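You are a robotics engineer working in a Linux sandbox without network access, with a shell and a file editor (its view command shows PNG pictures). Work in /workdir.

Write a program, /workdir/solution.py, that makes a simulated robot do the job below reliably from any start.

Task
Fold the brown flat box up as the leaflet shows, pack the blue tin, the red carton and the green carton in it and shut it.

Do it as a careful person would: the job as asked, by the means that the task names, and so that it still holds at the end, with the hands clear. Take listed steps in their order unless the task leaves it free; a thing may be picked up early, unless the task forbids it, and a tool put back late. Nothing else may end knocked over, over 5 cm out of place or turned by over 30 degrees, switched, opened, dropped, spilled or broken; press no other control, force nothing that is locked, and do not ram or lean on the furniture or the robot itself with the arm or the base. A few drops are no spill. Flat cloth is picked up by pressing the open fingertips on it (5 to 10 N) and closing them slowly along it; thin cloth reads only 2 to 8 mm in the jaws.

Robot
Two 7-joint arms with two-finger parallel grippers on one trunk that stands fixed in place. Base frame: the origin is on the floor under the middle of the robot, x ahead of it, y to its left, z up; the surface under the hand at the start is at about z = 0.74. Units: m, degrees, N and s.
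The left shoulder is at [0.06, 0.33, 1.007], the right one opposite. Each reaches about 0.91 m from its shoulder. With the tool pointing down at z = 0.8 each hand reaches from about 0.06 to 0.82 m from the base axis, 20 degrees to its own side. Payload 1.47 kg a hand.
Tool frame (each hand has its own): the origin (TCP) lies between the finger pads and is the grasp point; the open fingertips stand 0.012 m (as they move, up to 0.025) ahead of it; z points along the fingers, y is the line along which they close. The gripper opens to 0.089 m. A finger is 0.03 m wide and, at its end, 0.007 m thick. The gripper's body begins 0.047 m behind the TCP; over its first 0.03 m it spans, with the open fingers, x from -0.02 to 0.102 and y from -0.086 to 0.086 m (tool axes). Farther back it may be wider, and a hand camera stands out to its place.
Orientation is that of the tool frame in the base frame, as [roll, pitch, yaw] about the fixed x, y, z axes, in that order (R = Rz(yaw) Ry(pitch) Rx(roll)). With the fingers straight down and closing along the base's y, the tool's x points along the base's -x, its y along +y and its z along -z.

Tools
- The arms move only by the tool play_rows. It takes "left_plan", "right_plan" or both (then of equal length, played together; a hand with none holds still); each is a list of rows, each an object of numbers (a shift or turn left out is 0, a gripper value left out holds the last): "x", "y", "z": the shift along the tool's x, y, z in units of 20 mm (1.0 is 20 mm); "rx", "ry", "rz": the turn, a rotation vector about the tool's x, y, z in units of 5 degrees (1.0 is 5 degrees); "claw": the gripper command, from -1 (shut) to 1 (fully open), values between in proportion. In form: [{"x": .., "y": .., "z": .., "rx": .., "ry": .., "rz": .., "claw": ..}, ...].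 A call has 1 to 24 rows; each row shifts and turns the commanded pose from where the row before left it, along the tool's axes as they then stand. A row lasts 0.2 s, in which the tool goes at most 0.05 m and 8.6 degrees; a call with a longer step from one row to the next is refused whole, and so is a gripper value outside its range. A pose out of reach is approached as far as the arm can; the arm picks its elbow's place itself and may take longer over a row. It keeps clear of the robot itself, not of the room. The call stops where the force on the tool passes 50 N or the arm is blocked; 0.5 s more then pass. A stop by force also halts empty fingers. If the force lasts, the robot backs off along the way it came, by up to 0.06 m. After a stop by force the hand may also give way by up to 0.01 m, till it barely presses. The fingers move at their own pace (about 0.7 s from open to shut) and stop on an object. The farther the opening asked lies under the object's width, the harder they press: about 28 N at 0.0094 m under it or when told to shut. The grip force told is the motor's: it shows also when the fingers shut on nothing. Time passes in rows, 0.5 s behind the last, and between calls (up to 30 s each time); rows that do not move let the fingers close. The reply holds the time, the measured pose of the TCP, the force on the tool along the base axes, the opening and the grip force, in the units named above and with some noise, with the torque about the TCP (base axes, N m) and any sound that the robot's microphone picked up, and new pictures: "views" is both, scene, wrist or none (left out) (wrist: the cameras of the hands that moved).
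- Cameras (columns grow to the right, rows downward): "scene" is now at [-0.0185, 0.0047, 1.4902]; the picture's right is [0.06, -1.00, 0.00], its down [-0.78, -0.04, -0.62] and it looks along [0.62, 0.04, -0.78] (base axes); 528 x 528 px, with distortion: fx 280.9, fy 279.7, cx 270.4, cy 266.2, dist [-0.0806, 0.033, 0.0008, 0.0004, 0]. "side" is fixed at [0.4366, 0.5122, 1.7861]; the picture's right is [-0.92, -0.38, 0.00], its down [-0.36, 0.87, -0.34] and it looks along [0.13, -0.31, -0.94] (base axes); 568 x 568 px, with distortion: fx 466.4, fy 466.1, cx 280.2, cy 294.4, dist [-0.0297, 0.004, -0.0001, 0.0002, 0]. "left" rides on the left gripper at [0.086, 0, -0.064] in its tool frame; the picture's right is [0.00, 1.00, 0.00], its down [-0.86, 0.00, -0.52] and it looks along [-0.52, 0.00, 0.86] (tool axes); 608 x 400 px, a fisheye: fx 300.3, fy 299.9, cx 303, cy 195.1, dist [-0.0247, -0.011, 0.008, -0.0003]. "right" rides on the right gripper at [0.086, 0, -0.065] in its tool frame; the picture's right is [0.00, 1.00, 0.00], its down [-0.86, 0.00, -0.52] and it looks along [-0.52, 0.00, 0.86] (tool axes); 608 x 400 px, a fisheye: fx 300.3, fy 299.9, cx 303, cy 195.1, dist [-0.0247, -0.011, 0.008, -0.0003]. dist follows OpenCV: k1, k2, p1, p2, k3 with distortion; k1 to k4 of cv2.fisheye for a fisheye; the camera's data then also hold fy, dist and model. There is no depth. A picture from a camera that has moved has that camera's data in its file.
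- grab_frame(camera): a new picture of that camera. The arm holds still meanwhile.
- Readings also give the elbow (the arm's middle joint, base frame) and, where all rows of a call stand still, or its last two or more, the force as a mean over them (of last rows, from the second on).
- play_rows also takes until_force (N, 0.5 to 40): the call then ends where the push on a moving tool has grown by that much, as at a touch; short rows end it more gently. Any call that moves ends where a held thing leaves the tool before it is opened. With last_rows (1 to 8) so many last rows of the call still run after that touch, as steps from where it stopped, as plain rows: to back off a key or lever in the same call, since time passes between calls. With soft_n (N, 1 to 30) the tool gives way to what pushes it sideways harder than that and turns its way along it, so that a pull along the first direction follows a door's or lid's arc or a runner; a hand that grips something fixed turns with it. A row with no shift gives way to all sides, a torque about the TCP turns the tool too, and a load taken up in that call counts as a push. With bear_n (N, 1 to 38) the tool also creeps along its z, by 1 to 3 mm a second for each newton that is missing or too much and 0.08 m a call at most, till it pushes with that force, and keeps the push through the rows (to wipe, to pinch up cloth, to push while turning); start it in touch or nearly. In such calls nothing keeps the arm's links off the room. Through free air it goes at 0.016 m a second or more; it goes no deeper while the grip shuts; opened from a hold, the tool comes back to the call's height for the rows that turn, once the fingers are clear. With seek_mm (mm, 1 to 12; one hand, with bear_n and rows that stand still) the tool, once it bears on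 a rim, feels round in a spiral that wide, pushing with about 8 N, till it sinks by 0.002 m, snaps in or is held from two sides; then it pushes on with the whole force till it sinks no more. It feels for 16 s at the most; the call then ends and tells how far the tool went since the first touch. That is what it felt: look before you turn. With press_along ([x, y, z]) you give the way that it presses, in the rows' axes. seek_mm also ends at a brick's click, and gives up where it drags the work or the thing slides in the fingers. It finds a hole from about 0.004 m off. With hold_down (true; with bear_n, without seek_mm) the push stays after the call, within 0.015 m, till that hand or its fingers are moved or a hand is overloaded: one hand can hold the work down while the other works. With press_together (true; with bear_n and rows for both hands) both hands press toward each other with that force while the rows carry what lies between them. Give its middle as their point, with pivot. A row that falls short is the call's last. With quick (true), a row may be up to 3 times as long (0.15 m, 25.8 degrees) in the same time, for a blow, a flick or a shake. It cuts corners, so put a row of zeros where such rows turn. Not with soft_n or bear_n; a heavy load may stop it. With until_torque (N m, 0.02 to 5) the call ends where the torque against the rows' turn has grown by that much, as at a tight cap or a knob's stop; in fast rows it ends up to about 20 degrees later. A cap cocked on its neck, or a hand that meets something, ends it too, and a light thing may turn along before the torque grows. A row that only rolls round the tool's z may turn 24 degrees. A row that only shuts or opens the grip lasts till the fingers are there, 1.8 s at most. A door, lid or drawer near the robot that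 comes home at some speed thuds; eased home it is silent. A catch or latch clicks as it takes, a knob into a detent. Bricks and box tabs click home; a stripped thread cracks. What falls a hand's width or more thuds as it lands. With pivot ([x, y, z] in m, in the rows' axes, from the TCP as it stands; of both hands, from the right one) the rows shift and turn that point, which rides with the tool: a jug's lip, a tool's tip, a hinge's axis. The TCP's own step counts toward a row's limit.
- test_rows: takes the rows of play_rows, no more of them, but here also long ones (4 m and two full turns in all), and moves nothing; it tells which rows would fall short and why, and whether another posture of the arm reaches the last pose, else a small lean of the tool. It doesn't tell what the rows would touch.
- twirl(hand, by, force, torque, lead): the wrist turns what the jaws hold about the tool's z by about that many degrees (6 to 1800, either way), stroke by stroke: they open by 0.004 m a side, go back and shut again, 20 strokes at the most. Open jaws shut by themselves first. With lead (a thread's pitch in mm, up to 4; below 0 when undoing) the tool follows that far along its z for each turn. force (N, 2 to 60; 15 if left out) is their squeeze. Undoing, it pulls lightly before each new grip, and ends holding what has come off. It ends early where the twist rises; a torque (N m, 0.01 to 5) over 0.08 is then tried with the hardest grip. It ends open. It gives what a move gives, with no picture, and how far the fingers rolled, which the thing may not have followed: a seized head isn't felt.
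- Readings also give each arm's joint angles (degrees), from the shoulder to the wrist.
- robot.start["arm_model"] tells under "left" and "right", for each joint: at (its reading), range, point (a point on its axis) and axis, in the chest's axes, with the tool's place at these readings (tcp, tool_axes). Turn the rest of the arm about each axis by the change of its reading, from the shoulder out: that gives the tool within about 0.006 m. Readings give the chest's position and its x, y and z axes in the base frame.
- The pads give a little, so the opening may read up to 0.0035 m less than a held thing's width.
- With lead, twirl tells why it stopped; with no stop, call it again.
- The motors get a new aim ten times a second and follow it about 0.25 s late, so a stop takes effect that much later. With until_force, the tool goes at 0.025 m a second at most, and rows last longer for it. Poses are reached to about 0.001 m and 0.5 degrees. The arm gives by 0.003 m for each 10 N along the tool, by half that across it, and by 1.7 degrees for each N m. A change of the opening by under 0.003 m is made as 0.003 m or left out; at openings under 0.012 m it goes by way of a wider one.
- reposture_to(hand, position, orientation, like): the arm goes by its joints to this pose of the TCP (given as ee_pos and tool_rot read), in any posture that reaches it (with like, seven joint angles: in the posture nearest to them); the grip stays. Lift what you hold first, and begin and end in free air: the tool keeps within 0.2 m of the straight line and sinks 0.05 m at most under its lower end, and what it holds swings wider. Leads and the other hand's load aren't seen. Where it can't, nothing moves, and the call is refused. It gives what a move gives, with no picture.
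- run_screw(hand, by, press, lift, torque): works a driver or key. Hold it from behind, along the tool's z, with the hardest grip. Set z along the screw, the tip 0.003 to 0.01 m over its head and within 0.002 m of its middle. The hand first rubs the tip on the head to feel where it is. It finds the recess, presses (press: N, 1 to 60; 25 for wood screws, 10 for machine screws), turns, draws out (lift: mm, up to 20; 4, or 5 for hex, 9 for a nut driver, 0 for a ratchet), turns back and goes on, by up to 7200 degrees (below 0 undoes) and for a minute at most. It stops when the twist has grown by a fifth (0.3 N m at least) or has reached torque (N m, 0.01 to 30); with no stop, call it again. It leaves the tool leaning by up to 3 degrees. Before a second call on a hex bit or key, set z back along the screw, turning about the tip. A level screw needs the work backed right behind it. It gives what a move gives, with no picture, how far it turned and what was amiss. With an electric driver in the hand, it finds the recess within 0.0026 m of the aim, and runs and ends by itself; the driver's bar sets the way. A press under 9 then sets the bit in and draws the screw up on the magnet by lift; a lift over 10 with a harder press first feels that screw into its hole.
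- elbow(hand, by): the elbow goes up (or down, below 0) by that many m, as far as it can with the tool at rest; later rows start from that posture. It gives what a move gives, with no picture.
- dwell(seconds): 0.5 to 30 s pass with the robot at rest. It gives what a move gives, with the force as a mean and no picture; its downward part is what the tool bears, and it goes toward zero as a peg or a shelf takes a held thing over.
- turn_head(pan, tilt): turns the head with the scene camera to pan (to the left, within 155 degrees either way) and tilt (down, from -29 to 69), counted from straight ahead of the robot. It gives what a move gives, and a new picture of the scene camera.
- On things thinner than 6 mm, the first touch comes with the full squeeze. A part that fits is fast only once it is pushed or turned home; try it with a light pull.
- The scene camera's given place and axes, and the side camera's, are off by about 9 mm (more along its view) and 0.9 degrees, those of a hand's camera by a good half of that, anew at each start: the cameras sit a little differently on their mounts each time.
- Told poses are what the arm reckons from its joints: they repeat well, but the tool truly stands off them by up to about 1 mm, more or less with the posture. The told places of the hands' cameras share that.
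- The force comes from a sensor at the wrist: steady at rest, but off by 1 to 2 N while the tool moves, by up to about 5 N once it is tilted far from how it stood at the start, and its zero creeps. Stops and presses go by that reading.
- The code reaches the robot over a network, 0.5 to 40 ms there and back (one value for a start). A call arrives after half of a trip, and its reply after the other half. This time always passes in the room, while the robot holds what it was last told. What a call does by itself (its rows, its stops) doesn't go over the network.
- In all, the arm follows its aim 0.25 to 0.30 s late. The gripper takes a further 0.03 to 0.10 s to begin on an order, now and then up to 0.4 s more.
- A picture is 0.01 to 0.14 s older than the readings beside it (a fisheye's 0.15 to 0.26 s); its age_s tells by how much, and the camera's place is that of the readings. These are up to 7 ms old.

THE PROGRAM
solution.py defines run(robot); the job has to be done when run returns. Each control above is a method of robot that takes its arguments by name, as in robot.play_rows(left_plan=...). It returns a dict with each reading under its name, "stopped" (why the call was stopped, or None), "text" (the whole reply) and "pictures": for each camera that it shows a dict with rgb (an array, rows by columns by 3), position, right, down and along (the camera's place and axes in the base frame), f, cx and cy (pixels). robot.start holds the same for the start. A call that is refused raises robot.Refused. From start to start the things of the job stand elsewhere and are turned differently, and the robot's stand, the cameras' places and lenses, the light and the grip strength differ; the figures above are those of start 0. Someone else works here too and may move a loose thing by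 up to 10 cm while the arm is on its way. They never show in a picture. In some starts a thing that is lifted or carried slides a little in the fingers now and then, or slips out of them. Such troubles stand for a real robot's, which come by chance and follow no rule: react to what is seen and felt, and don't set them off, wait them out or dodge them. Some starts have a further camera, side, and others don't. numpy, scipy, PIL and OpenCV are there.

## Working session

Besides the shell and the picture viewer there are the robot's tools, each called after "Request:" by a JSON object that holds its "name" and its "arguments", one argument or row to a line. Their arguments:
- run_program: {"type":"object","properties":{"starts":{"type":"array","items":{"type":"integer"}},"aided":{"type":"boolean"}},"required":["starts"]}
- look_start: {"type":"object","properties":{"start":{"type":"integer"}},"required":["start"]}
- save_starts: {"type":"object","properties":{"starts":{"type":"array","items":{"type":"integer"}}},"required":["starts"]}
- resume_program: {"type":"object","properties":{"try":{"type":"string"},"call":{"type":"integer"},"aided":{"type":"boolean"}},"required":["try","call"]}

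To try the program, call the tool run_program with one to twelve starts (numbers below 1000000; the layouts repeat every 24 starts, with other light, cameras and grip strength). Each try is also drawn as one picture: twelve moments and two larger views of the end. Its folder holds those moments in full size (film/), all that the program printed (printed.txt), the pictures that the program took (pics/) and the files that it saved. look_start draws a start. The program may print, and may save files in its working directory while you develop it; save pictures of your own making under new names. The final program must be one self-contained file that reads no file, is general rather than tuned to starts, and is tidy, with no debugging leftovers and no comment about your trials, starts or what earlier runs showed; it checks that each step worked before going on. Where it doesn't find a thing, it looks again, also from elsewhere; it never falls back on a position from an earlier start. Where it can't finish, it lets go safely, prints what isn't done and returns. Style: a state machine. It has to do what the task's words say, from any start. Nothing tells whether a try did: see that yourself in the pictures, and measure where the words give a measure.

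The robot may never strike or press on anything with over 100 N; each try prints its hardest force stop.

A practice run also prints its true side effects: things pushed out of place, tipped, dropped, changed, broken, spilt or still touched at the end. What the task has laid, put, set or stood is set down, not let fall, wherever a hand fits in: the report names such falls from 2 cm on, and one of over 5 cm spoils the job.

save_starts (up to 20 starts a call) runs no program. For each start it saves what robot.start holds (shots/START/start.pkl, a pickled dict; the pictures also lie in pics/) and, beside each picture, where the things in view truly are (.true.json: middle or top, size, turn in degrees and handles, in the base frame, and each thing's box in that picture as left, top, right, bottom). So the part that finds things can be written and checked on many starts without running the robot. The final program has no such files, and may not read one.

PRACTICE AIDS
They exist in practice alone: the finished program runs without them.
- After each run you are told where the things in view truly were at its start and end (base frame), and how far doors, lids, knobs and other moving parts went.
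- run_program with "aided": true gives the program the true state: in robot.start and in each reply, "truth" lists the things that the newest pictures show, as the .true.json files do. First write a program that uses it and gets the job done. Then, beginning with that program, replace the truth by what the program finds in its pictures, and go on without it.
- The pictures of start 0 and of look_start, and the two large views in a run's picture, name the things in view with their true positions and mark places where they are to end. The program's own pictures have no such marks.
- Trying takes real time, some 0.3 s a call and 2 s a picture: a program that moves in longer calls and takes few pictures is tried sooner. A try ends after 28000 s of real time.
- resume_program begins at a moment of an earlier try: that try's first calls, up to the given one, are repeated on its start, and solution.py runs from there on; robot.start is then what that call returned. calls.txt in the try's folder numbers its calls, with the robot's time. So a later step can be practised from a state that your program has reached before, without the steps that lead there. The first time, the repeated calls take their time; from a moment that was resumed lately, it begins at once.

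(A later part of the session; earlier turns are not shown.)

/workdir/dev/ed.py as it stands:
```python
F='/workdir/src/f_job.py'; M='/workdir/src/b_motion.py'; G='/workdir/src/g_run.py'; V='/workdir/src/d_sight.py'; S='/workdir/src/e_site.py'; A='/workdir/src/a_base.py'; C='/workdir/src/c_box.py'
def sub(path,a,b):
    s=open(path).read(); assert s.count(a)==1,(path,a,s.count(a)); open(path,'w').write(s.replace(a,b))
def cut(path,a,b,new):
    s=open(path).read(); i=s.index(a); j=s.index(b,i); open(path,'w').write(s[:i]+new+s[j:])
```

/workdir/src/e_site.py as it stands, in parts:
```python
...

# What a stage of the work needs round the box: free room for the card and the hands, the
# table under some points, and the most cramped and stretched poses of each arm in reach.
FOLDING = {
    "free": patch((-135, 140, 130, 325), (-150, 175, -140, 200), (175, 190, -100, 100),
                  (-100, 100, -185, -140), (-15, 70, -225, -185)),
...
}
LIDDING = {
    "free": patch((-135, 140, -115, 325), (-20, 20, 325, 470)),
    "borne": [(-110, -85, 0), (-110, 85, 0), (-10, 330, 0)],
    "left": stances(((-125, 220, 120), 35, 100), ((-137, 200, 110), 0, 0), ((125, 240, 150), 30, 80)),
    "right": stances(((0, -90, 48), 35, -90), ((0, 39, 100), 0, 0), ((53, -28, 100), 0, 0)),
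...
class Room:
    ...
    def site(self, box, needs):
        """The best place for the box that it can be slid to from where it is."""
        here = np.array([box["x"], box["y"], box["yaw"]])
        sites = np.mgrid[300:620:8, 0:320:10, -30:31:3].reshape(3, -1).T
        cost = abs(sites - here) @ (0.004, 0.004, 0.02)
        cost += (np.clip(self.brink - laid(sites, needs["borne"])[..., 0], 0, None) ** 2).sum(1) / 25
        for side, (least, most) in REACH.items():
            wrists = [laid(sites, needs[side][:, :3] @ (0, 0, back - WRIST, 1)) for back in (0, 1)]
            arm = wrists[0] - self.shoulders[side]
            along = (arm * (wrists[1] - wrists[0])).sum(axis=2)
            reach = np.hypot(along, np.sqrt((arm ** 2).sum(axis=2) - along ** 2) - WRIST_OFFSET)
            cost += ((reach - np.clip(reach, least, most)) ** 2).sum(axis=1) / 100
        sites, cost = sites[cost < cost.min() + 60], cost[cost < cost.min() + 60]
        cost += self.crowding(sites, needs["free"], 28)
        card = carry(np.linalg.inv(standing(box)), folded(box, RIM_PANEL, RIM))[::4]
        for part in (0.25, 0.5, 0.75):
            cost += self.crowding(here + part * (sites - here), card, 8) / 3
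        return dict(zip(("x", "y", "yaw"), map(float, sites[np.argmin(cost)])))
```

```bash
cd /workdir/dev; python3 - <<'E'
from ed import *
sub(S,'((-137, 200, 110), 0, 0)','((-130, 205, 35), 0, 0)')
E
python3 t5.py
```

```text
0 [508. 230.  -3.] [548. 120.   0.] [28, 30]  3:g(13,6,5,16) 3.4s
2 [508. 220.  -3.] [548. 120.   3.] [26, 28]  3:g(13,6,5,16) 2.9s
4 [356. 260.   3.] [316. 210. -15.] [22, 20]  3:g(12,6,5,16) 5:l4=7@1 6:j(28,l,1,3) 10:l4=8@22 17:l4=3@1 18:l4=5@1 19:r1=1@9E(246,r,12) 22:j(26,r,7,15) 4.1s
5 [476. 110.   0.] [476. 110.   0.] [32, 37]  3:g(16,6,5,16) 3.8s
6 [364. 280.   6.] [428. 100.  -3.] [20, 28]  1:g(10,22,6,12) 3:g(13,6,5,16) 5:l4=8@1 10:l4=9@20 17:l4=8@1 4.3s
9 [364. 300.  12.] [436.  70.  -3.] [20, 28]  1:g(19,22,6,12) 3:g(13,6,5,16) 5:l4=6@1 10:l4=8@22 4.3s
12 [364. 300.   9.] [412. 120.  -6.] [24, 28]  3:g(13,6,5,16) 5:l4=8@3 10:l4=8@22 17:l4=7@1 4.2s
14 [364. 300.   9.] [404.  90.  -9.] [25, 24]  3:g(13,6,5,16) 5:l4=8@3 10:l4=8@22 17:l4=8@1 3.9s
15 [348. 280.   6.] [452.  80.   3.] [20, 33]  3:g(13,6,5,16) 5:l4=6@3 6:j(27,l,1,3) 10:l4=7@20 11:l4=9@1 17:l4=9@1 4.2s
17 [364. 300.   9.] [404. 130.  -6.] [26, 24]  3:l7=9@18 3:g(13,6,5,16) 5:l4=8@3 10:l4=8@22 17:l4=6@1 18:l4=8@1 3.9s
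18 [452. 220.   6.] [452. 190.   3.] [30, 54]  3:g(13,6,5,16) 4.6s
23 [380. 280.   6.] [468. 110.   6.] [32, 28]  3:g(13,6,5,16) 6:j(31,l,3,3) 4.2s
```

View /workdir/v/a.png

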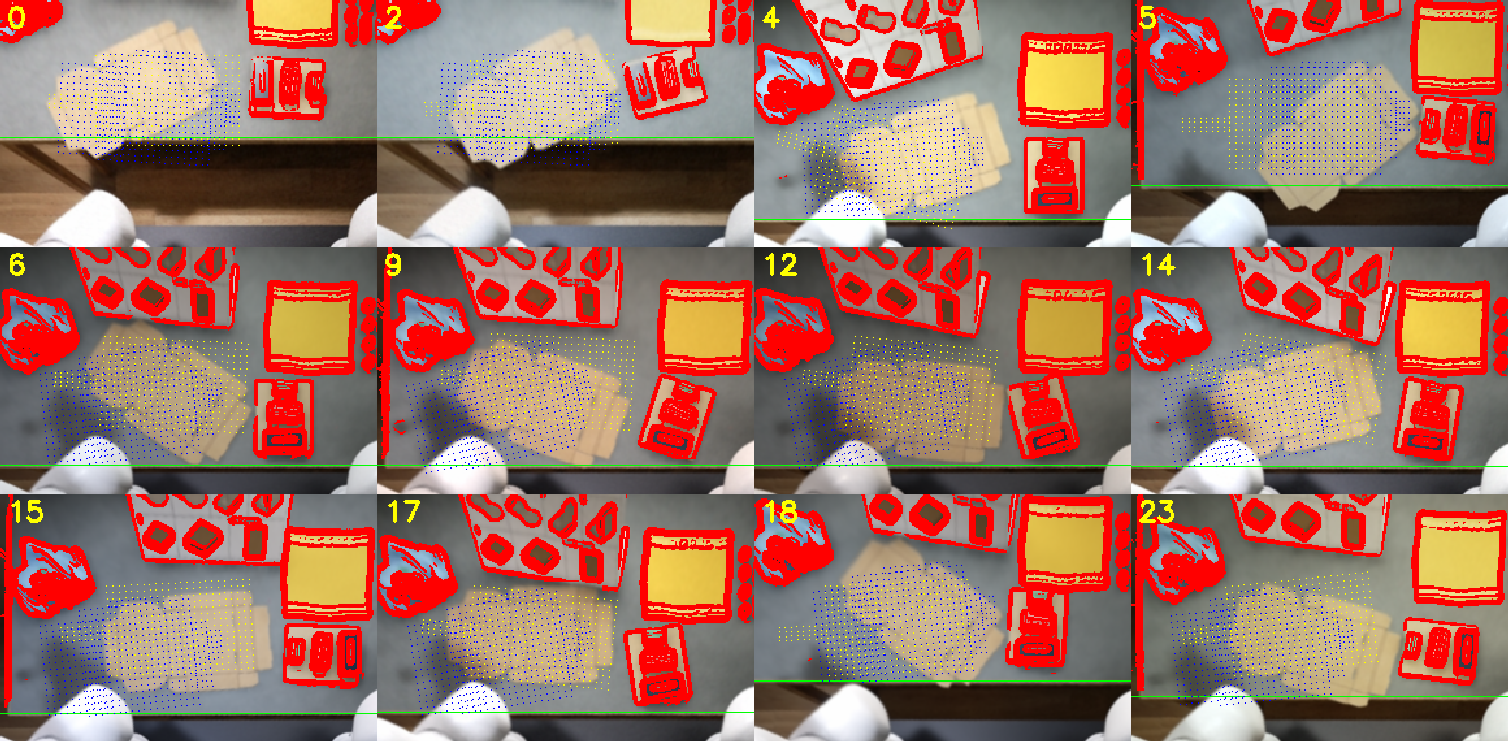

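```bash
cd /workdir/dev; python3 - <<'E'
from ed import *
sub(S,'np.mgrid[300:620:8,','np.mgrid[needs["nearest"]:620:8,')
sub(S,'''# What a stage of the work needs round the box: free room for the card and the hands, the
# table under some points, and the most cramped and stretched poses of each arm in reach.
FOLDING = {
''','''# What a stage of the work needs: some distance from the robot, free room for the card and the
# hands, the table under some points, and the most cramped and stretched poses of each arm in reach.
FOLDING = {
    "nearest": 340,
''')
sub(S,'''LIDDING = {
''','''LIDDING = {
    "nearest": 404,
''')
E
python3 t5.py | cut -c1-150; cd ..; ./B tries=3
```

```text
0 [508. 230.  -3.] [548. 120.   0.] [28, 30]  3:g(13,6,5,16) 3.8s
2 [508. 220.  -3.] [548. 120.   3.] [26, 28]  3:g(13,6,5,16) 3.8s
4 [356. 260.   3.] [412.  50.   0.] [22, 11]  3:g(12,6,5,16) 5:l4=7@1 6:j(28,l,1,3) 10:l4=8@22 13:l4=8@2 17:l4=5@1 18:l4=7@1 19:r4=7@4 4.0s
5 [476. 110.   0.] [476. 110.   0.] [32, 37]  3:g(16,6,5,16) 3.6s
6 [364. 280.   6.] [428. 100.  -3.] [20, 28]  1:g(10,22,6,12) 3:g(13,6,5,16) 5:l4=8@1 10:l4=9@20 17:l4=8@1 4.4s
9 [364. 300.  12.] [436.  70.  -3.] [20, 28]  1:g(19,22,6,12) 3:g(13,6,5,16) 5:l4=6@1 10:l4=8@22 4.0s
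12 [364. 300.   9.] [412. 120.  -6.] [24, 28]  3:g(13,6,5,16) 5:l4=8@3 10:l4=8@22 17:l4=7@1 4.0s
14 [364. 300.   9.] [404.  90.  -9.] [25, 24]  3:g(13,6,5,16) 5:l4=8@3 10:l4=8@22 17:l4=8@1 4.0s
15 [348. 280.   6.] [452.  80.   3.] [20, 33]  3:g(13,6,5,16) 5:l4=6@3 6:j(27,l,1,3) 10:l4=7@20 11:l4=9@1 17:l4=9@1 3.9s
17 [364. 300.   9.] [404. 130.  -6.] [26, 24]  3:l7=9@18 3:g(13,6,5,16) 5:l4=8@3 10:l4=8@22 17:l4=6@1 18:l4=8@1 3.8s
18 [452. 220.   6.] [452. 190.   3.] [30, 54]  3:g(13,6,5,16) 4.1s
23 [380. 280.   6.] [468. 110.   6.] [32, 28]  3:g(13,6,5,16) 6:j(31,l,3,3) 4.1s
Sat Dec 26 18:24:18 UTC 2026
```

Request:
{"name": "run_program", "arguments": {
  "starts": [16,6,4,2],
  "aided": true
}}

```text
start 16: the program ran to its end; ended at 493 s after 244 calls; force stops 1, the hardest at 50 N; side effects: none; picture: runs/041_start16/film.png
truly, at the start (base frame, m): brown flat box middle [0.449, 0.211, 0.741], turned 0.0 degrees; blue tin middle [0.43, -0.228, 0.755], turned -11.0 degrees; brown flat box inside top [0.449, 0.213, 0.743], turned 0.0 degrees; red carton middle [0.449, -0.146, 0.756], turned -16.0 degrees; green carton middle [0.467, -0.07, 0.755], turned -16.0 degrees; goods board middle [0.448, -0.152, 0.743], turned -13.0 degrees; brown flat box left side middle [0.323, 0.211, 0.741], turned to 0.0 degrees (shut 90.0, open 0.0); brown flat box front wall middle [0.449, 0.105, 0.741], turned to -0.0 degrees (shut 90.0, open 0.0); brown flat box back wall middle [0.449, 0.317, 0.741], turned to -0.0 degrees (shut 90.0, open 0.0); brown flat box wall top middle [0.449, 0.078, 0.741], turned to -0.0 degrees (shut 90.0, open 0.0); brown flat box left front ear middle [0.323, 0.104, 0.741], turned to -0.0 degrees (shut 90.0, open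 0.0); brown flat box left back ear middle [0.324, 0.316, 0.741], turned to 0.0 degrees (shut 90.0, open 0.0); brown flat box inner wall middle [0.449, 0.051, 0.741], turned to 0.0 degrees (shut 90.0, open 0.0); brown flat box right side middle [0.575, 0.211, 0.741], turned to 0.0 degrees (shut 90.0, open 0.0); brown flat box right front ear middle [0.574, 0.103, 0.741], turned to -0.0 degrees (shut 90.0, open 0.0); brown flat box right back ear middle [0.574, 0.316, 0.741], turned to 0.0 degrees (shut 90.0, open 0.0)
truly, at the end (base frame, m): brown flat box middle [0.445, 0.175, 0.741], turned 3.0 degrees; blue tin middle [0.43, -0.228, 0.755], turned -11.0 degrees; brown flat box inside top [0.445, 0.177, 0.743], turned 3.0 degrees; red carton middle [0.449, -0.146, 0.756], turned -16.0 degrees; green carton middle [0.467, -0.07, 0.755], turned -16.0 degrees; brown flat box wall top middle [0.449, 0.097, 0.79], turned to 81.9 degrees (shut 90.0, open 0.0); brown flat box inner wall middle [0.449, 0.101, 0.767], turned to 97.2 degrees (shut 90.0, open 0.0); brown flat box front wall middle [0.449, 0.094, 0.766], turned to 89.5 degrees (shut 90.0, open 0.0); brown flat box left front ear middle [0.376, 0.094, 0.766], turned to 89.6 degrees (shut 90.0, open 0.0); brown flat box left side middle [0.344, 0.171, 0.766], turned to 89.3 degrees (shut 90.0, open 0.0); brown flat box right front ear middle [0.522, 0.101, 0.766], turned to 89.6 degrees (shut 90.0, open 0.0); brown flat box right side middle [0.547, 0.18, 0.766], turned to 88.8 degrees (shut 90.0, open 0.0); brown flat box left back ear middle [0.367, 0.249, 0.766], turned to 92.6 degrees (shut 90.0, open 0.0); brown flat box right back ear middle [0.516, 0.258, 0.766], turned to 87.2 degrees (shut 90.0,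 open 0.0); brown flat box back wall middle [0.44, 0.281, 0.741], turned to -0.0 degrees (shut 90.0, open 0.0); brown flat box lid middle [0.435, 0.381, 0.748], turned to 4.5 degrees (shut 90.0, open 0.0)
truly, parts that move: brown flat box left side turns from 90 (shut) to 0 (open) degrees: 0 at the start, 0 to 134.3 on the way, 89.3 at the end; brown flat box front wall turns from 90 (shut) to 0 (open) degrees: -0 at the start, -0 to 90.6 on the way, 89.5 at the end; brown flat box back wall turns from 90 (shut) to 0 (open) degrees: -0 at the start, -0.7 to 0.3 on the way, -0 at the end; brown flat box wall top turns from 90 (shut) to 0 (open) degrees: -0 at the start, -0 to 82.2 on the way, 81.9 at the end; brown flat box left front ear turns from 90 (shut) to 0 (open) degrees: -0 at the start, -0.4 to 140.3 on the way, 89.6 at the end; brown flat box left back ear turns from 90 (shut) to 0 (open) degrees: 0 at the start, -0.4 to 159 on the way, 92.6 at the end; brown flat box inner wall turns from 90 (shut) to 0 (open) degrees: 0 at the start, -2.3 to 124 on the way, 97.2 at the end; brown flat box right side turns from 90 (shut) to 0 (open) degrees: 0 at the start, 0 to 135.1 on the way, 88.8 at the end
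Trouble in 'raise the back wall': stopped in row 20 (right hand): the force on the tool passed its limit at 50 N (the readings are from after the stop); the commanded pose is now the measured one
Trouble in 'raise the back wall': the back wall is not felt
Trouble in 'raise the back wall': the back wall is not felt

start 6: the program ran to its end; ended at 516 s after 250 calls; force stops 0; side effects: none; picture: runs/041_start6/film.png
truly, at the start (base frame, m): brown flat box middle [0.378, 0.166, 0.741], turned -34.0 degrees; blue tin middle [0.255, -0.134, 0.755], turned -89.0 degrees; brown flat box inside top [0.379, 0.168, 0.743], turned -34.0 degrees; red carton middle [0.339, -0.135, 0.756], turned -94.0 degrees; green carton middle [0.417, -0.135, 0.755], turned -94.0 degrees; goods board middle [0.333, -0.135, 0.743], turned -91.0 degrees; brown flat box back wall middle [0.437, 0.254, 0.741], turned to -0.0 degrees (shut 90.0, open 0.0); brown flat box right side middle [0.483, 0.096, 0.741], turned to 0.0 degrees (shut 90.0, open 0.0); brown flat box right back ear middle [0.541, 0.184, 0.741], turned to 0.0 degrees (shut 90.0, open 0.0); brown flat box right front ear middle [0.423, 0.007, 0.741], turned to -0.0 degrees (shut 90.0, open 0.0); yellow towel middle [0.609, -0.218, 0.741], its own corners [[0.742, -0.355, 0.742], [0.746, -0.094, 0.741], [0.483, -0.087, 0.741], [0.48, -0.348, 0.741]], 100% lying open; brown flat box front wall middle [0.319, 0.078, 0.741], turned to -0.0 degrees (shut 90.0, open 0.0); brown flat box wall top middle [0.304, 0.056, 0.741], turned to -0.0 degrees (shut 90.0, open 0.0); thumb nut middle [0.495, -0.392, 0.748], turned 90.0 degrees; brown flat box left side middle [0.274, 0.236, 0.741], turned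 to 0.0 degrees (shut 90.0, open 0.0); brown flat box lid middle [0.493, 0.338, 0.741], turned to 0.0 degrees (shut 90.0, open 0.0)
truly, at the end (base frame, m): brown flat box middle [0.421, 0.087, 0.742], turned -3.0 degrees; blue tin middle [0.255, -0.134, 0.755], turned -89.0 degrees; brown flat box inside top [0.421, 0.089, 0.743], turned -3.0 degrees; red carton middle [0.339, -0.135, 0.756], turned -94.0 degrees; green carton middle [0.417, -0.135, 0.755], turned -94.0 degrees; brown flat box wall top middle [0.416, 0.009, 0.79], turned to 81.3 degrees (shut 90.0, open 0.0); brown flat box inner wall middle [0.417, 0.012, 0.767], turned to 97.8 degrees (shut 90.0, open 0.0); brown flat box front wall middle [0.416, 0.005, 0.766], turned to 89.5 degrees (shut 90.0, open 0.0); brown flat box left front ear middle [0.344, 0.013, 0.766], turned to 89.6 degrees (shut 90.0, open 0.0); brown flat box left side middle [0.32, 0.093, 0.766], turned to 89.6 degrees (shut 90.0, open 0.0); brown flat box right front ear middle [0.489, 0.004, 0.766], turned to 89.6 degrees (shut 90.0, open 0.0); brown flat box right side middle [0.523, 0.081, 0.766], turned to 88.8 degrees (shut 90.0, open 0.0); brown flat box left back ear middle [0.351, 0.169, 0.766], turned to 91.5 degrees (shut 90.0, open 0.0); brown flat box right back ear middle [0.501, 0.162, 0.766], turned to 87.5 degrees (shut 90.0, open 0.0); brown flat box back wall middle [0.427, 0.193, 0.742], turned to -0.0 degrees (shut 90.0, open 0.0); brown flat box lid middle [0.433, 0.293, 0.746], turned to 3.0 degrees (shut 90.0, open 0.0)
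truly, parts that move: brown flat box back wall turns from 90 (shut) to 0 (open) degrees: -0 at the start, -0.8 to 0.3 on the way, -0 at the end; brown flat box right side turns from 90 (shut) to 0 (open) degrees: 0 at the start, 0 to 134.5 on the way, 88.8 at the end; brown flat box right back ear turns from 90 (shut) to 0 (open) degrees: 0 at the start, -0.6 to 150.9 on the way, 87.5 at the end; brown flat box right front ear turns from 90 (shut) to 0 (open) degrees: -0 at the start, -0.6 to 139.9 on the way, 89.6 at the end; brown flat box front wall turns from 90 (shut) to 0 (open) degrees: -0 at the start, -0 to 90.7 on the way, 89.5 at the end; brown flat box wall top turns from 90 (shut) to 0 (open) degrees: -0 at the start, -0 to 81.6 on the way, 81.3 at the end; brown flat box left side turns from 90 (shut) to 0 (open) degrees: 0 at the start, 0 to 134.4 on the way, 89.6 at the end; brown flat box lid turns from 90 (shut) to 0 (open) degrees: 0 at the start, -0.3 to 3 on the way, 3 at the end
Trouble in 'raise the back wall': the back wall is not felt
Trouble in 'raise the back wall': the back wall is not felt
Trouble in 'raise the back wall': the back wall is not felt

start 4: the program ran to its end; ended at 552 s after 274 calls; force stops 1, the hardest at 50 N; side effects: none; picture: runs/041_start4/film.png
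truly, at the start (base frame, m): brown flat box middle [0.396, 0.151, 0.741], turned 17.0 degrees; blue tin middle [0.239, -0.181, 0.755], turned -89.0 degrees; brown flat box inside top [0.395, 0.153, 0.743], turned 17.0 degrees; red carton middle [0.323, -0.182, 0.756], turned -94.0 degrees; green carton middle [0.401, -0.183, 0.755], turned -94.0 degrees; brown flat box front wall middle [0.427, 0.05, 0.741], turned to -0.0 degrees (shut 90.0, open 0.0); brown flat box right side middle [0.516, 0.189, 0.741], turned to 0.0 degrees (shut 90.0, open 0.0); brown flat box wall top middle [0.436, 0.024, 0.741], turned to -0.0 degrees (shut 90.0, open 0.0); brown flat box right front ear middle [0.548, 0.086, 0.741], turned to -0.0 degrees (shut 90.0, open 0.0); goods board middle [0.317, -0.182, 0.743], turned -91.0 degrees; brown flat box inner wall middle [0.444, -0.001, 0.741], turned to 0.0 degrees (shut 90.0, open 0.0); brown flat box back wall middle [0.364, 0.252, 0.741], turned to -0.0 degrees (shut 90.0, open 0.0); brown flat box right back ear middle [0.484, 0.289, 0.741], turned to 0.0 degrees (shut 90.0, open 0.0); brown flat box left side middle [0.276, 0.114, 0.741], turned to 0.0 degrees (shut 90.0, open 0.0); brown flat box left front ear middle [0.308, 0.011, 0.741], turned to -0.0 degrees (shut 90.0, open 0.0); box leaflet middle [0.709, 0.263, 0.873], turned -71.0 degrees
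truly, at the end (base frame, m): brown flat box middle [0.402, 0.04, 0.741], turned 0.0 degrees; blue tin middle [0.239, -0.181, 0.755], turned -89.0 degrees; brown flat box inside top [0.402, 0.041, 0.743], turned 0.0 degrees; red carton middle [0.323, -0.182, 0.756], turned -94.0 degrees; green carton middle [0.401, -0.183, 0.755], turned -94.0 degrees; brown flat box lid flap middle [0.403, 0.335, 0.791], turned to 1.2 degrees (shut 90.0, open 0.0); brown flat box wall top middle [0.401, -0.039, 0.79], turned to 84.3 degrees (shut 90.0, open 0.0); brown flat box lid middle [0.403, 0.243, 0.763], turned to 16.6 degrees (shut 90.0, open 0.0); brown flat box inner wall middle [0.401, -0.035, 0.767], turned to 94.8 degrees (shut 90.0, open 0.0); brown flat box front wall middle [0.401, -0.042, 0.766], turned to 89.4 degrees (shut 90.0, open 0.0); brown flat box left front ear middle [0.329, -0.039, 0.766], turned to 89.6 degrees (shut 90.0, open 0.0); brown flat box left side middle [0.3, 0.04, 0.766], turned to 89.5 degrees (shut 90.0, open 0.0); brown flat box right front ear middle [0.474, -0.039, 0.766], turned to 89.6 degrees (shut 90.0, open 0.0); brown flat box left back ear middle [0.327, 0.117, 0.766], turned to 92.1 degrees (shut 90.0, open 0.0); brown flat box right side middle [0.504, 0.039, 0.766], turned to 88.9 degrees (shut 90.0, open 0.0); brown flat box left lid wing middle [0.287, 0.246, 0.764], turned to 0.0 degrees (shut 90.0, open 0.0)
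truly, parts that move: brown flat box front wall turns from 90 (shut) to 0 (open) degrees: -0 at the start, -0 to 90.6 on the way, 89.4 at the end; brown flat box right side turns from 90 (shut) to 0 (open) degrees: 0 at the start, 0 to 134.6 on the way, 88.9 at the end; brown flat box wall top turns from 90 (shut) to 0 (open) degrees: -0 at the start, -0 to 84.5 on the way, 84.3 at the end; brown flat box right front ear turns from 90 (shut) to 0 (open) degrees: -0 at the start, -0.8 to 138.2 on the way, 89.6 at the end; brown flat box inner wall turns from 90 (shut) to 0 (open) degrees: 0 at the start, -0.8 to 124.4 on the way, 94.8 at the end; brown flat box back wall turns from 90 (shut) to 0 (open) degrees: -0 at the start, -0.7 to 0.3 on the way, -0 at the end; brown flat box right back ear turns from 90 (shut) to 0 (open) degrees: 0 at the start, -0.8 to 150.2 on the way, 86.8 at the end; brown flat box left side turns from 90 (shut) to 0 (open) degrees: 0 at the start, 0 to 134.8 on the way, 89.5 at the end
Trouble in 'fold the near front ear': the near front ear is not felt
Trouble in 'raise the back wall': the back wall is not felt
Trouble in 'raise the back wall': the back wall is not felt
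Trouble in 'raise the back wall': stopped in row 12 (right hand): the force on the tool passed its limit at 50 N (the readings are from after the stop); the commanded pose is now the measured one

start 2: the program ran to its end; ended at 567 s after 283 calls; force stops 0; side effects: none; picture: runs/041_start2/film.png
truly, at the start (base frame, m): brown flat box middle [0.583, 0.199, 0.741], turned 29.0 degrees; blue tin middle [0.584, -0.07, 0.755], turned -163.0 degrees; brown flat box inside top [0.582, 0.201, 0.743], turned 29.0 degrees; red carton middle [0.605, -0.151, 0.756], turned -168.0 degrees; green carton middle [0.625, -0.227, 0.755], turned -168.0 degrees; brown flat box left back ear middle [0.422, 0.231, 0.741], turned to 0.0 degrees (shut 90.0, open 0.0); brown flat box back wall middle [0.532, 0.292, 0.741], turned to -0.0 degrees (shut 90.0, open 0.0); brown flat box left lid wing middle [0.381, 0.327, 0.741], turned to 0.0 degrees (shut 90.0, open 0.0); brown flat box lid middle [0.484, 0.38, 0.741], turned to -0.0 degrees (shut 90.0, open 0.0); brown flat box left side middle [0.473, 0.139, 0.741], turned to 0.0 degrees (shut 90.0, open 0.0); brown flat box right back ear middle [0.642, 0.352, 0.741], turned to 0.0 degrees (shut 90.0, open 0.0); goods board middle [0.604, -0.146, 0.743], turned -165.0 degrees; brown flat box lid flap middle [0.437, 0.464, 0.741], turned to 0.0 degrees (shut 90.0, open 0.0); brown flat box right lid wing middle [0.583, 0.438, 0.741], turned to 0.0 degrees (shut 90.0, open 0.0); brown flat box left front ear middle [0.524, 0.045, 0.741], turned to -0.0 degrees (shut 90.0, open 0.0); brown flat box right side middle [0.693, 0.26, 0.741], turned to 0.0 degrees (shut 90.0, open 0.0)
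truly, at the end (base frame, m): brown flat box middle [0.533, 0.097, 0.742], turned 2.0 degrees; blue tin middle [0.584, -0.07, 0.755], turned -163.0 degrees; brown flat box inside top [0.533, 0.099, 0.743], turned 2.0 degrees; red carton middle [0.605, -0.151, 0.756], turned -168.0 degrees; green carton middle [0.625, -0.227, 0.755], turned -168.0 degrees; brown flat box wall top middle [0.535, 0.019, 0.79], turned to 81.6 degrees (shut 90.0, open 0.0); brown flat box inner wall middle [0.535, 0.022, 0.767], turned to 97.4 degrees (shut 90.0, open 0.0); brown flat box front wall middle [0.536, 0.015, 0.766], turned to 89.5 degrees (shut 90.0, open 0.0); brown flat box left front ear middle [0.463, 0.017, 0.766], turned to 89.6 degrees (shut 90.0, open 0.0); brown flat box left side middle [0.432, 0.094, 0.766], turned to 89.4 degrees (shut 90.0, open 0.0); brown flat box right front ear middle [0.608, 0.021, 0.766], turned to 89.6 degrees (shut 90.0, open 0.0); brown flat box right side middle [0.635, 0.1, 0.766], turned to 88.8 degrees (shut 90.0, open 0.0); brown flat box left back ear middle [0.456, 0.172, 0.766], turned to 93.4 degrees (shut 90.0, open 0.0); brown flat box right back ear middle [0.606, 0.179, 0.766], turned to 87.4 degrees (shut 90.0, open 0.0); brown flat box back wall middle [0.53, 0.203, 0.742], turned to -0.0 degrees (shut 90.0, open 0.0); brown flat box lid flap middle [0.525, 0.39, 0.798], turned to 0.6 degrees (shut 90.0, open 0.0)
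truly, parts that move: brown flat box left back ear turns from 90 (shut) to 0 (open) degrees: 0 at the start, -0.9 to 160.7 on the way, 93.4 at the end; brown flat box back wall turns from 90 (shut) to 0 (open) degrees: -0 at the start, -0.6 to 13.9 on the way, -0 at the end; brown flat box left lid wing turns from 90 (shut) to 0 (open) degrees: 0 at the start, 0 to 0 on the way, 0 at the end; brown flat box lid turns from 90 (shut) to 0 (open) degrees: -0 at the start, -0.3 to 33.1 on the way, 16.9 at the end; brown flat box left side turns from 90 (shut) to 0 (open) degrees: 0 at the start, 0 to 134.7 on the way, 89.4 at the end; brown flat box right back ear turns from 90 (shut) to 0 (open) degrees: 0 at the start, -0.5 to 151.2 on the way, 87.4 at the end; brown flat box lid flap turns from 90 (shut) to 0 (open) degrees: 0 at the start, 0 to 2.6 on the way, 0.6 at the end; brown flat box right lid wing turns from 90 (shut) to 0 (open) degrees: 0 at the start, 0 to 0.2 on the way, 0.2 at the end
Trouble in 'fold the far back ear': the far back ear is not felt
Trouble in 'raise the back wall': the back wall is not felt
Trouble in 'raise the back wall': the back wall is not felt
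Trouble in 'raise the back wall': the back wall is not felt
```

```bash
cd /workdir; cat > LL <<'E'
#!/bin/bash
# LL run first-step [last-step]: brief log of those steps
./L $1 | awk -v a="$2" -v b="${3:-99}" '/^## /{print;f=0} /^== /{f=($2>=a&&$2<=b)} f' | grep -vE 'wait/views|views/|stand_|togeth|let_go' | sed -E 's/the commanded pose is now the measured one//; s/\(the readings are from after the stop\)//; s/ +/ /g' | cut -c1-${W:-190}
E
chmod +x LL; ./LL 041_start16 11 | head -64; ./LL 041_start2 12 | head -50
```

```text
## /workdir/runs/041_start16
== 11 slide the tray call 146 try 0 real 917
SITE {'x': 452.0, 'y': 190.0, 'yaw': 3.0} brink 288.0
147 move/travel t304 L[59.9 220.1 130.9] F[-0.1 -0.1 -0.2] |
148 move/travel t308 R[-100.6 -15.1 21.4] F[0.2 0.1 0.3] w45.1 |
149 move/grip t309 R[-101.2 -15.7 19.8] F[0.2 0.4 -0.2] w2.8 | box[-0.1 -2.2 0.7]
150 move/slide t310 R[-102.9 -45.5 20.3] F[0.1 0.4 -0.1] w2.8 | box[ -1.9 -32.2 0.5]
151 move/grip t312 R[-101.2 -15.8 21. ] F[0. 0.2 -0.2] w39.9 | box[-0. -2.2 0.4]
== 12 raise the back wall call 151 try 0 real 946
152 move/travel t314 L[0.6 230.2 111.6] F[-0.1 -0.2 -0.1] |
LOOK 5 86/0.72 x 452>452.6(+0.5) y 190>187.8(+0.0) yaw 3>3.5(+0.1)
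155 move/travel t321 R[-3.6 -0.9 82. ] F[-0.2 0. -0.1] | box[-0.3 0.1 -0.1]
156 move/travel t322 R[0.7 -0.9 14.8] F[-0. -0.1 -0.1] |
157 feel/hold t324 R[1.2 -0.4 8.2] F[-0.4 -0.2 0.9] TOUCH |
158 press/hold t325 R[1.2 -0.1 7.2] F[-6. -4.6 27.4] |
159 press/hold t326 R[1.2 -0.1 7.3] F[-3.6 -2.7 28.4] |
160 press/hold t328 R[1.2 -0.1 7.3] F[-0.8 -1.8 28.4] |
161 move/travel t330 L[-0.6 345.8 12.3] F[-0.2 -0.2 -0.1] |
162 move/pry t332 L[-0.1 346. 0.1] F[-1.1 -0.2 3.6] |
163 move/pry t333 L[0. 338.1 0.1] F[-0.1 2.1 3.6] |
164 move/pry t334 L[0. 337.1 0.1] F[-0.6 5.4 1.6] |
165 move/pry t339 L[-0.5 291.4 135.9] F[0. 0.1 -0.2] STOP stopped in row 20 (right hand): the force on the tool passed its limit at 50 N ; |
!! Trouble in 'raise the back wall': stopped in row 20 (right hand): the force on the tool passed its limit at 50 N ; 
LOOK 6 449/0.64 x 454>453.0(+0.8) y 183>187.2(-0.5) yaw 4>3.7(+0.6) BW 0>0.4(+0.4) LID 0>3.4(-0.0)
== 12 raise the back wall call 187 try 1 real 1117
188 move/travel t378 L[-0.7 228.8 122.8] F[-0.3 0. 0.2] w88.9 | box[-0.6 0.7 -0.4]
LOOK 7 100/0.59 x 453>453.3(+0.9) y 187>188.1(+0.2) yaw 4>3.7(+0.4)
191 move/travel t384 R[-0.6 -0.6 13.2] F[0.1 -0.1 -0.2] |
192 feel/hold t385 R[-0.8 -0.9 8.2] F[-0. -0.1 0.8] TOUCH |
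193 press/hold t386 R[-0.6 -0.6 7.5] F[-6.2 -7.4 27.7] |
194 press/hold t388 R[-0.6 -0.6 7.6] F[-2.9 -4.3 28.9] |
195 press/hold t389 R[-0.6 -0.7 7.6] F[-1.1 -2.2 28.9] |
196 move/travel t391 L[-0.8 361.8 16.8] F[-0.3 -0.1 0.1] |
197 move/push_up t392 L[-0.6 361.8 4.1] F[-0.3 -0.3 0. ] |
198 move/push_up t396 L[-0.2 97.7 200.4] F[-0.4 -0.1 0.1] |
199 wait/raise_ba t399 l[-0.2 97.8 200.3] F[-0.4 -0.1 -0.1] r[-0.6 -0.6 7.6] F[-1. -1.9 28.7] |
200 move/raise_ba t402 L[0.2 337.8 204.5] F[-0.4 -0.1 0. ] |
201 move/travel t405 L[0.4 282. 35.6] F[0.3 -0.3 0.2] |
202 move/push_bac t410 L[0.3 98.3 38. ] F[-0.5 0. -0.1] |
203 wait/push_bac t413 l[0.3 98.8 38.4] F[-0.2 0.1 -0.1] r[-0.5 -0.5 7.6] F[-0.8 -1.9 28.7] |
204 move/push_bac t416 L[0.3 147.4 36.3] F[-0.3 -0.4 0. ] |
!! Trouble in 'raise the back wall': the back wall is not felt
LOOK 8 311/0.44 x 444>448.8(+0.5) y 175>179.5(-1.2) yaw 4>3.3(+0.1) BW 0>1.3(+1.3) LID 24>38.3(+33.8)
== 12 raise the back wall call 225 try 2 real 1303
226 move/travel t453 L[-1.1 229.8 197.5] F[-0.3 0. 0.3] w88.9 | box[-0.4 1.2 -0.2]
LOOK 9 87/0.36 x 449>448.5(+0.1) y 179>186.1(+5.5) yaw 3>3.0(-0.1)
229 move/travel t458 R[-1.3 -1.2 12.9] F[0.3 0.1 -0.2] | box[-0.4 -5.5 0.1]
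230 feel/hold t460 R[-1.7 -1.9 8.3] F[0.4 0.2 0.5] TOUCH |
231 press/hold t461 R[-1.6 -1.6 7.4] F[-6.3 -7.7 28. ] |
232 press/hold t462 R[-1.6 -1.6 7.5] F[-2. -3.1 27.7] |
233 move/travel t464 L[-0.7 361.7 16.7] F[-0.2 0.2 0.1] |
234 move/push_up t466 L[-0.1 361.2 4.3] F[-0.4 0.2 0.2] |
235 move/push_up t471 L[-0.1 97.8 200. ] F[-0.2 0. -0.1] |
236 wait/raise_ba t473 l[-0.1 97.8 200. ] F[-0.3 0. 0. ] r[-1.5 -1.5 7.5] F[-2.6 -3.6 29.2] |
237 move/raise_ba t477 L[0.3 337.2 205.6] F[-0.5 -0.1 0. ] |
238 move/travel t479 L[-0.1 281.5 35.4] F[-0.6 -0.4 0.1] |
239 move/push_bac t483 L[0.6 97.4 39. ] F[-0.5 -0.1 0.6] |
240 wait/push_bac t487 l[0.6 97.4 38.1] F[-0.1 0. 0. ] r[-1.3 -1.3 7.5] F[-2.3 -3.2 29. ] |
241 move/push_bac t488 L[0.3 147.4 37.1] F[0.2 -0. 0.3] |
!! Trouble in 'raise the back wall': the back wall is not felt
END {'NS': 89, 'FS': 89, 'NFE': 90, 'FFE': 90, 'NBE': 93, 'FBE': 87, 'FW': 90, 'WT': 82, 'IW': 97, 'BW': 0, 'LID': 4, 'NW': 1, 'FWG': 0, 'FL': 1} real 1401
## /workdir/runs/041_start2
== 12 raise the back wall call 179 try 0 real 1068
180 move/travel t365 L[0.9 228.6 110.3] F[-0.2 -0.4 0. ] |
LOOK 6 74/0.63 x 548>548.5(-1.3) y 120>115.5(+0.8) yaw 3>2.3(-0.4)
183 move/travel t371 R[-3.5 -0.6 82.6] F[-0.1 0.4 0.3] | box[ 1.2 -0.7 0.5]
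184 move/travel t373 R[0.9 -0.8 15.5] F[-0.1 0.3 0. ] |
185 feel/hold t374 R[1.6 -0.7 7.2] F[-0.3 0.4 1.3] TOUCH |
186 press/hold t376 R[1.5 -0.4 6.4] F[-7.4 -4.5 26.7] |
187 press/hold t377 R[1.5 -0.4 6.4] F[-3.6 -2.6 28.4] |
188 press/hold t379 R[1.5 -0.5 6.4] F[-3. -2.3 29.1] |
189 press/hold t380 R[1.5 -0.4 6.5] F[-0. -1.1 28.8] |
190 move/travel t382 L[-0.2 346.2 12.4] F[0.1 -0.4 0.3] |
191 move/pry t384 L[-0.6 345.8 0.7] F[-3.2 -0.7 5.5] |
192 move/pry t385 L[-0.3 337.4 0.6] F[0. 0.6 1.9] |
193 move/pry t386 L[-0.3 337.4 0.7] F[0. 5.6 1.5] |
194 move/pry t391 L[-0.5 291.7 135.8] F[-0.2 2.7 1.4] | BW=14 FL=3
195 move/pry t392 L[0. 345. 136.2] F[0.1 -0.3 0.5] | BW=0 FL=1
196 move/travel t393 L[-0.6 361.6 16.8] F[-0. -0.2 0. ] |
197 move/push_up t394 L[-0. 362.3 4.5] F[0.5 -0.4 0.2] |
198 move/push_up t400 L[0.2 98.4 200. ] F[-0. -0.6 0.2] | LID=33
199 wait/raise_ba t402 l[0.2 98.3 200.1] F[-0.1 -0.6 0.2] r[1.4 -0.8 6.5] F[-0.3 -1.5 29.1] |
200 move/raise_ba t405 L[0.8 337.9 205.1] F[-0.1 -0.8 0.6] |
201 move/travel t409 L[0.5 282.6 36.8] F[0.1 -0.2 0.3] | LID=8
202 move/push_bac t414 L[0.2 98.7 38.3] F[0.1 -0.6 0.2] | LID=16
203 wait/push_bac t417 l[0. 98.3 38.1] F[0.4 -0.8 0.2] r[1.4 -0.9 6.5] F[-0.3 -1.5 29.1] |
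204 move/push_bac t420 L[-0.7 148.2 37.2] F[0.2 -0.4 0.2] |
!! Trouble in 'raise the back wall': the back wall is not felt
LOOK 7 256/0.43 x 538>543.6(+0.4) y 105>107.8(-0.5) yaw 3>2.1(+0.1) BW 0>0.9(+0.7) LID 24>18.0(-0.9)
== 12 raise the back wall call 225 try 1 real 1311
226 move/travel t456 L[0.8 230.2 137.9] F[0.1 -0.5 0.9] w88.8 | box[-0.2 0.8 0.4]
LOOK 8 102/0.44 x 544>541.4(-1.9) y 108>109.0(+0.3) yaw 2>2.1(-0.4)
229 move/travel t462 R[-2.8 -1.1 12. ] F[-0.1 0.3 -0.1] | box[ 1.9 -0.4 0.4]
230 feel/hold t463 R[-2.4 -1.1 7.2] F[-0.4 0.1 1.1] TOUCH |
231 press/hold t464 R[-2.1 -0.7 6.5] F[-7.3 -5.9 27.5] |
232 press/hold t466 R[-2.1 -0.7 6.5] F[-3.5 -2.2 28.8] |
233 press/hold t467 R[-2.2 -0.6 6.6] F[-2.7 -2. 29.5] |
234 press/hold t468 R[-2.1 -0.6 6.5] F[-1.9 -1.9 30.3] |
235 move/travel t470 L[-0.6 362.4 16.3] F[-0.3 -0.2 0.9] |
236 move/push_up t472 L[-1.1 361.9 4.1] F[0.4 -0.4 0.9] |
237 move/push_up t476 L[-0.2 97.4 200.1] F[0.3 -0.2 0.7] | LID=33
238 wait/raise_ba t478 l[-0.6 97.5 200.5] F[-0. -0.6 0.6] r[-2.2 -0.5 6.5] F[-0.6 -2.2 29.6] |
239 move/raise_ba t481 L[-0.3 338.5 205.2] F[0.2 -0.8 1. ] |
240 move/travel t483 L[0.1 281.7 36. ] F[-0.1 -0.6 1.1] | LID=8
241 move/push_bac t488 L[-0.1 97.8 38.8] F[0.1 -0.7 0.5] | LID=16
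242 wait/push_bac t491 l[-0.1 97.8 38.8] F[0.1 -0.6 0.4] r[-2.1 -0.4 6.5] F[-0.4 -2.3 29.6] |
243 move/push_bac t493 L[-0.5 147.4 37.9] F[-0.2 -0.8 0.1] |
!! Trouble in 'raise the back wall': the back wall is not felt
LOOK 9 240/0.43 x 531>537.4(+0.2) y 99>101.2(-1.0) yaw 2>1.7(-0.3) BW 1>0.7(+0.4) LID 24>19.0(-0.5)
== 12 raise the back wall call 264 try 2 real 1467
265 move/travel t529 L[-0.6 230.1 138.5] F[0.1 -0.4 1. ] w88.8 | box[-0.1 1.1 0.3]
```

```bash
cd /workdir && ls && ls src dev runs | head -120 && wc -l src/*.py && cat B L LL
```

```text
B
L
LL
dev
mont.py
pics
runs
shots
solution.py
src
start0
v
vis.py
dev:
data.py
debug.py
dry.py
e1.py
e2.py
e3.py
ed.py
g1.py
geo.py
kin.py
layouts.py
lib0.py
lk.py
o1.py
o2.py
o3.py
o4.py
p1.py
p2.py
p3.py
p4.py
p5.py
p6.py
p7.py
p8.py
pairs.py
pairs10.py
pairs11.py
pairs2.py
pairs3.py
pairs4.py
pairs5.py
pairs6.py
pairs7.py
pairs8.py
pairs9.py
scan.py
sweep.py
t1.py
t10.py
t2.py
t3.py
t4.py
t5.py
t6.py
t7.py
t8.py
t9.py
tab.py
tab2.py
vlib.py
x1.py

runs:
003_start17
004_start16
005_start16
006_start16
007_start16
008_start16
008_start17
009_start16
009_start17
010_start16
011_start16
012_start16
013_start16
014_start16
015_start16
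016_start16
017_start16
018_start16
019_start16
020_start16
021_start16
022_start16
023_start16
024_start16
025_start16
026_start16
027_start16
028_start16
029_start16
030_start16
031_start16
032_start16
033_start16
034_start16
035_start16
036_start0
036_start12
036_start14
036_start15
036_start17
036_start18
036_start2
036_start23
036_start4
036_start5
036_start6
036_start9
037_start0
037_start16
037_start17
037_start18
038_start0
038_start16
038_start17
038_start18
039_start0
039_start1
039_start16
039_start18
040_start0
040_start16
040_start17
040_start18
041_start16
041_start2
   96 src/a_base.py
  206 src/b_motion.py
   90 src/c_box.py
  224 src/d_sight.py
  100 src/e_site.py
  524 src/f_job.py
   55 src/g_run.py
 1295 total
#!/usr/bin/env python3
"""./B final | ./B [until=N] [tries=N] [from=RUN:STEP] [x=extra.py]"""
import sys,glob,pickle,zlib,base64,os,subprocess
os.chdir('/workdir'); s=''.join(open(f).read() for f in sorted(glob.glob('src/?_*.py')))
o=dict(a.split('=') for a in sys.argv[1:] if '=' in a)
if 'final' not in sys.argv:
    s+=open('dev/debug.py').read()+f"UNTIL={o.get('until',99)}\nTRIES={o.get('tries','TRIES')}\n"
    if 'from' in o:
        r,i=o['from'].split(':'); st=pickle.loads(zlib.decompress(open(f'runs/{r}/states.pkl','rb').read()))[int(i)]
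        s+=f"RESUME={base64.b64encode(zlib.compress(pickle.dumps(st)))!r}\n"; print('resume',r,'call',st['n'])
    if 'x' in o: s+=open(o['x']).read()
open('solution.py','w').write(s); subprocess.run('python3 -c "import solution"; date',shell=True)
#!/bin/bash
# show the logs of the newest run (all its starts); args: run prefix (or -), grep pattern
N=$1; if [ -z "$N" ] || [ "$N" = - ]; then N=$(ls /workdir/runs | tail -1 | cut -d_ -f1); fi
for D in /workdir/runs/${N}*; do [ -d $D ] || continue; echo "## $D"; F=$(find $D -name log.txt); [ -n "$F" ] && grep -E "${2:-.}" $F | cut -c1-250; done
#!/bin/bash
# LL run first-step [last-step]: brief log of those steps
./L $1 | awk -v a="$2" -v b="${3:-99}" '/^## /{print;f=0} /^== /{f=($2>=a&&$2<=b)} f' | grep -vE 'wait/views|views/|stand_|togeth|let_go' | sed -E 's/the commanded pose is now the measured one//; s/\(the readings are from after the stop\)//; s/ +/ /g' | cut -c1-${W:-190}
```

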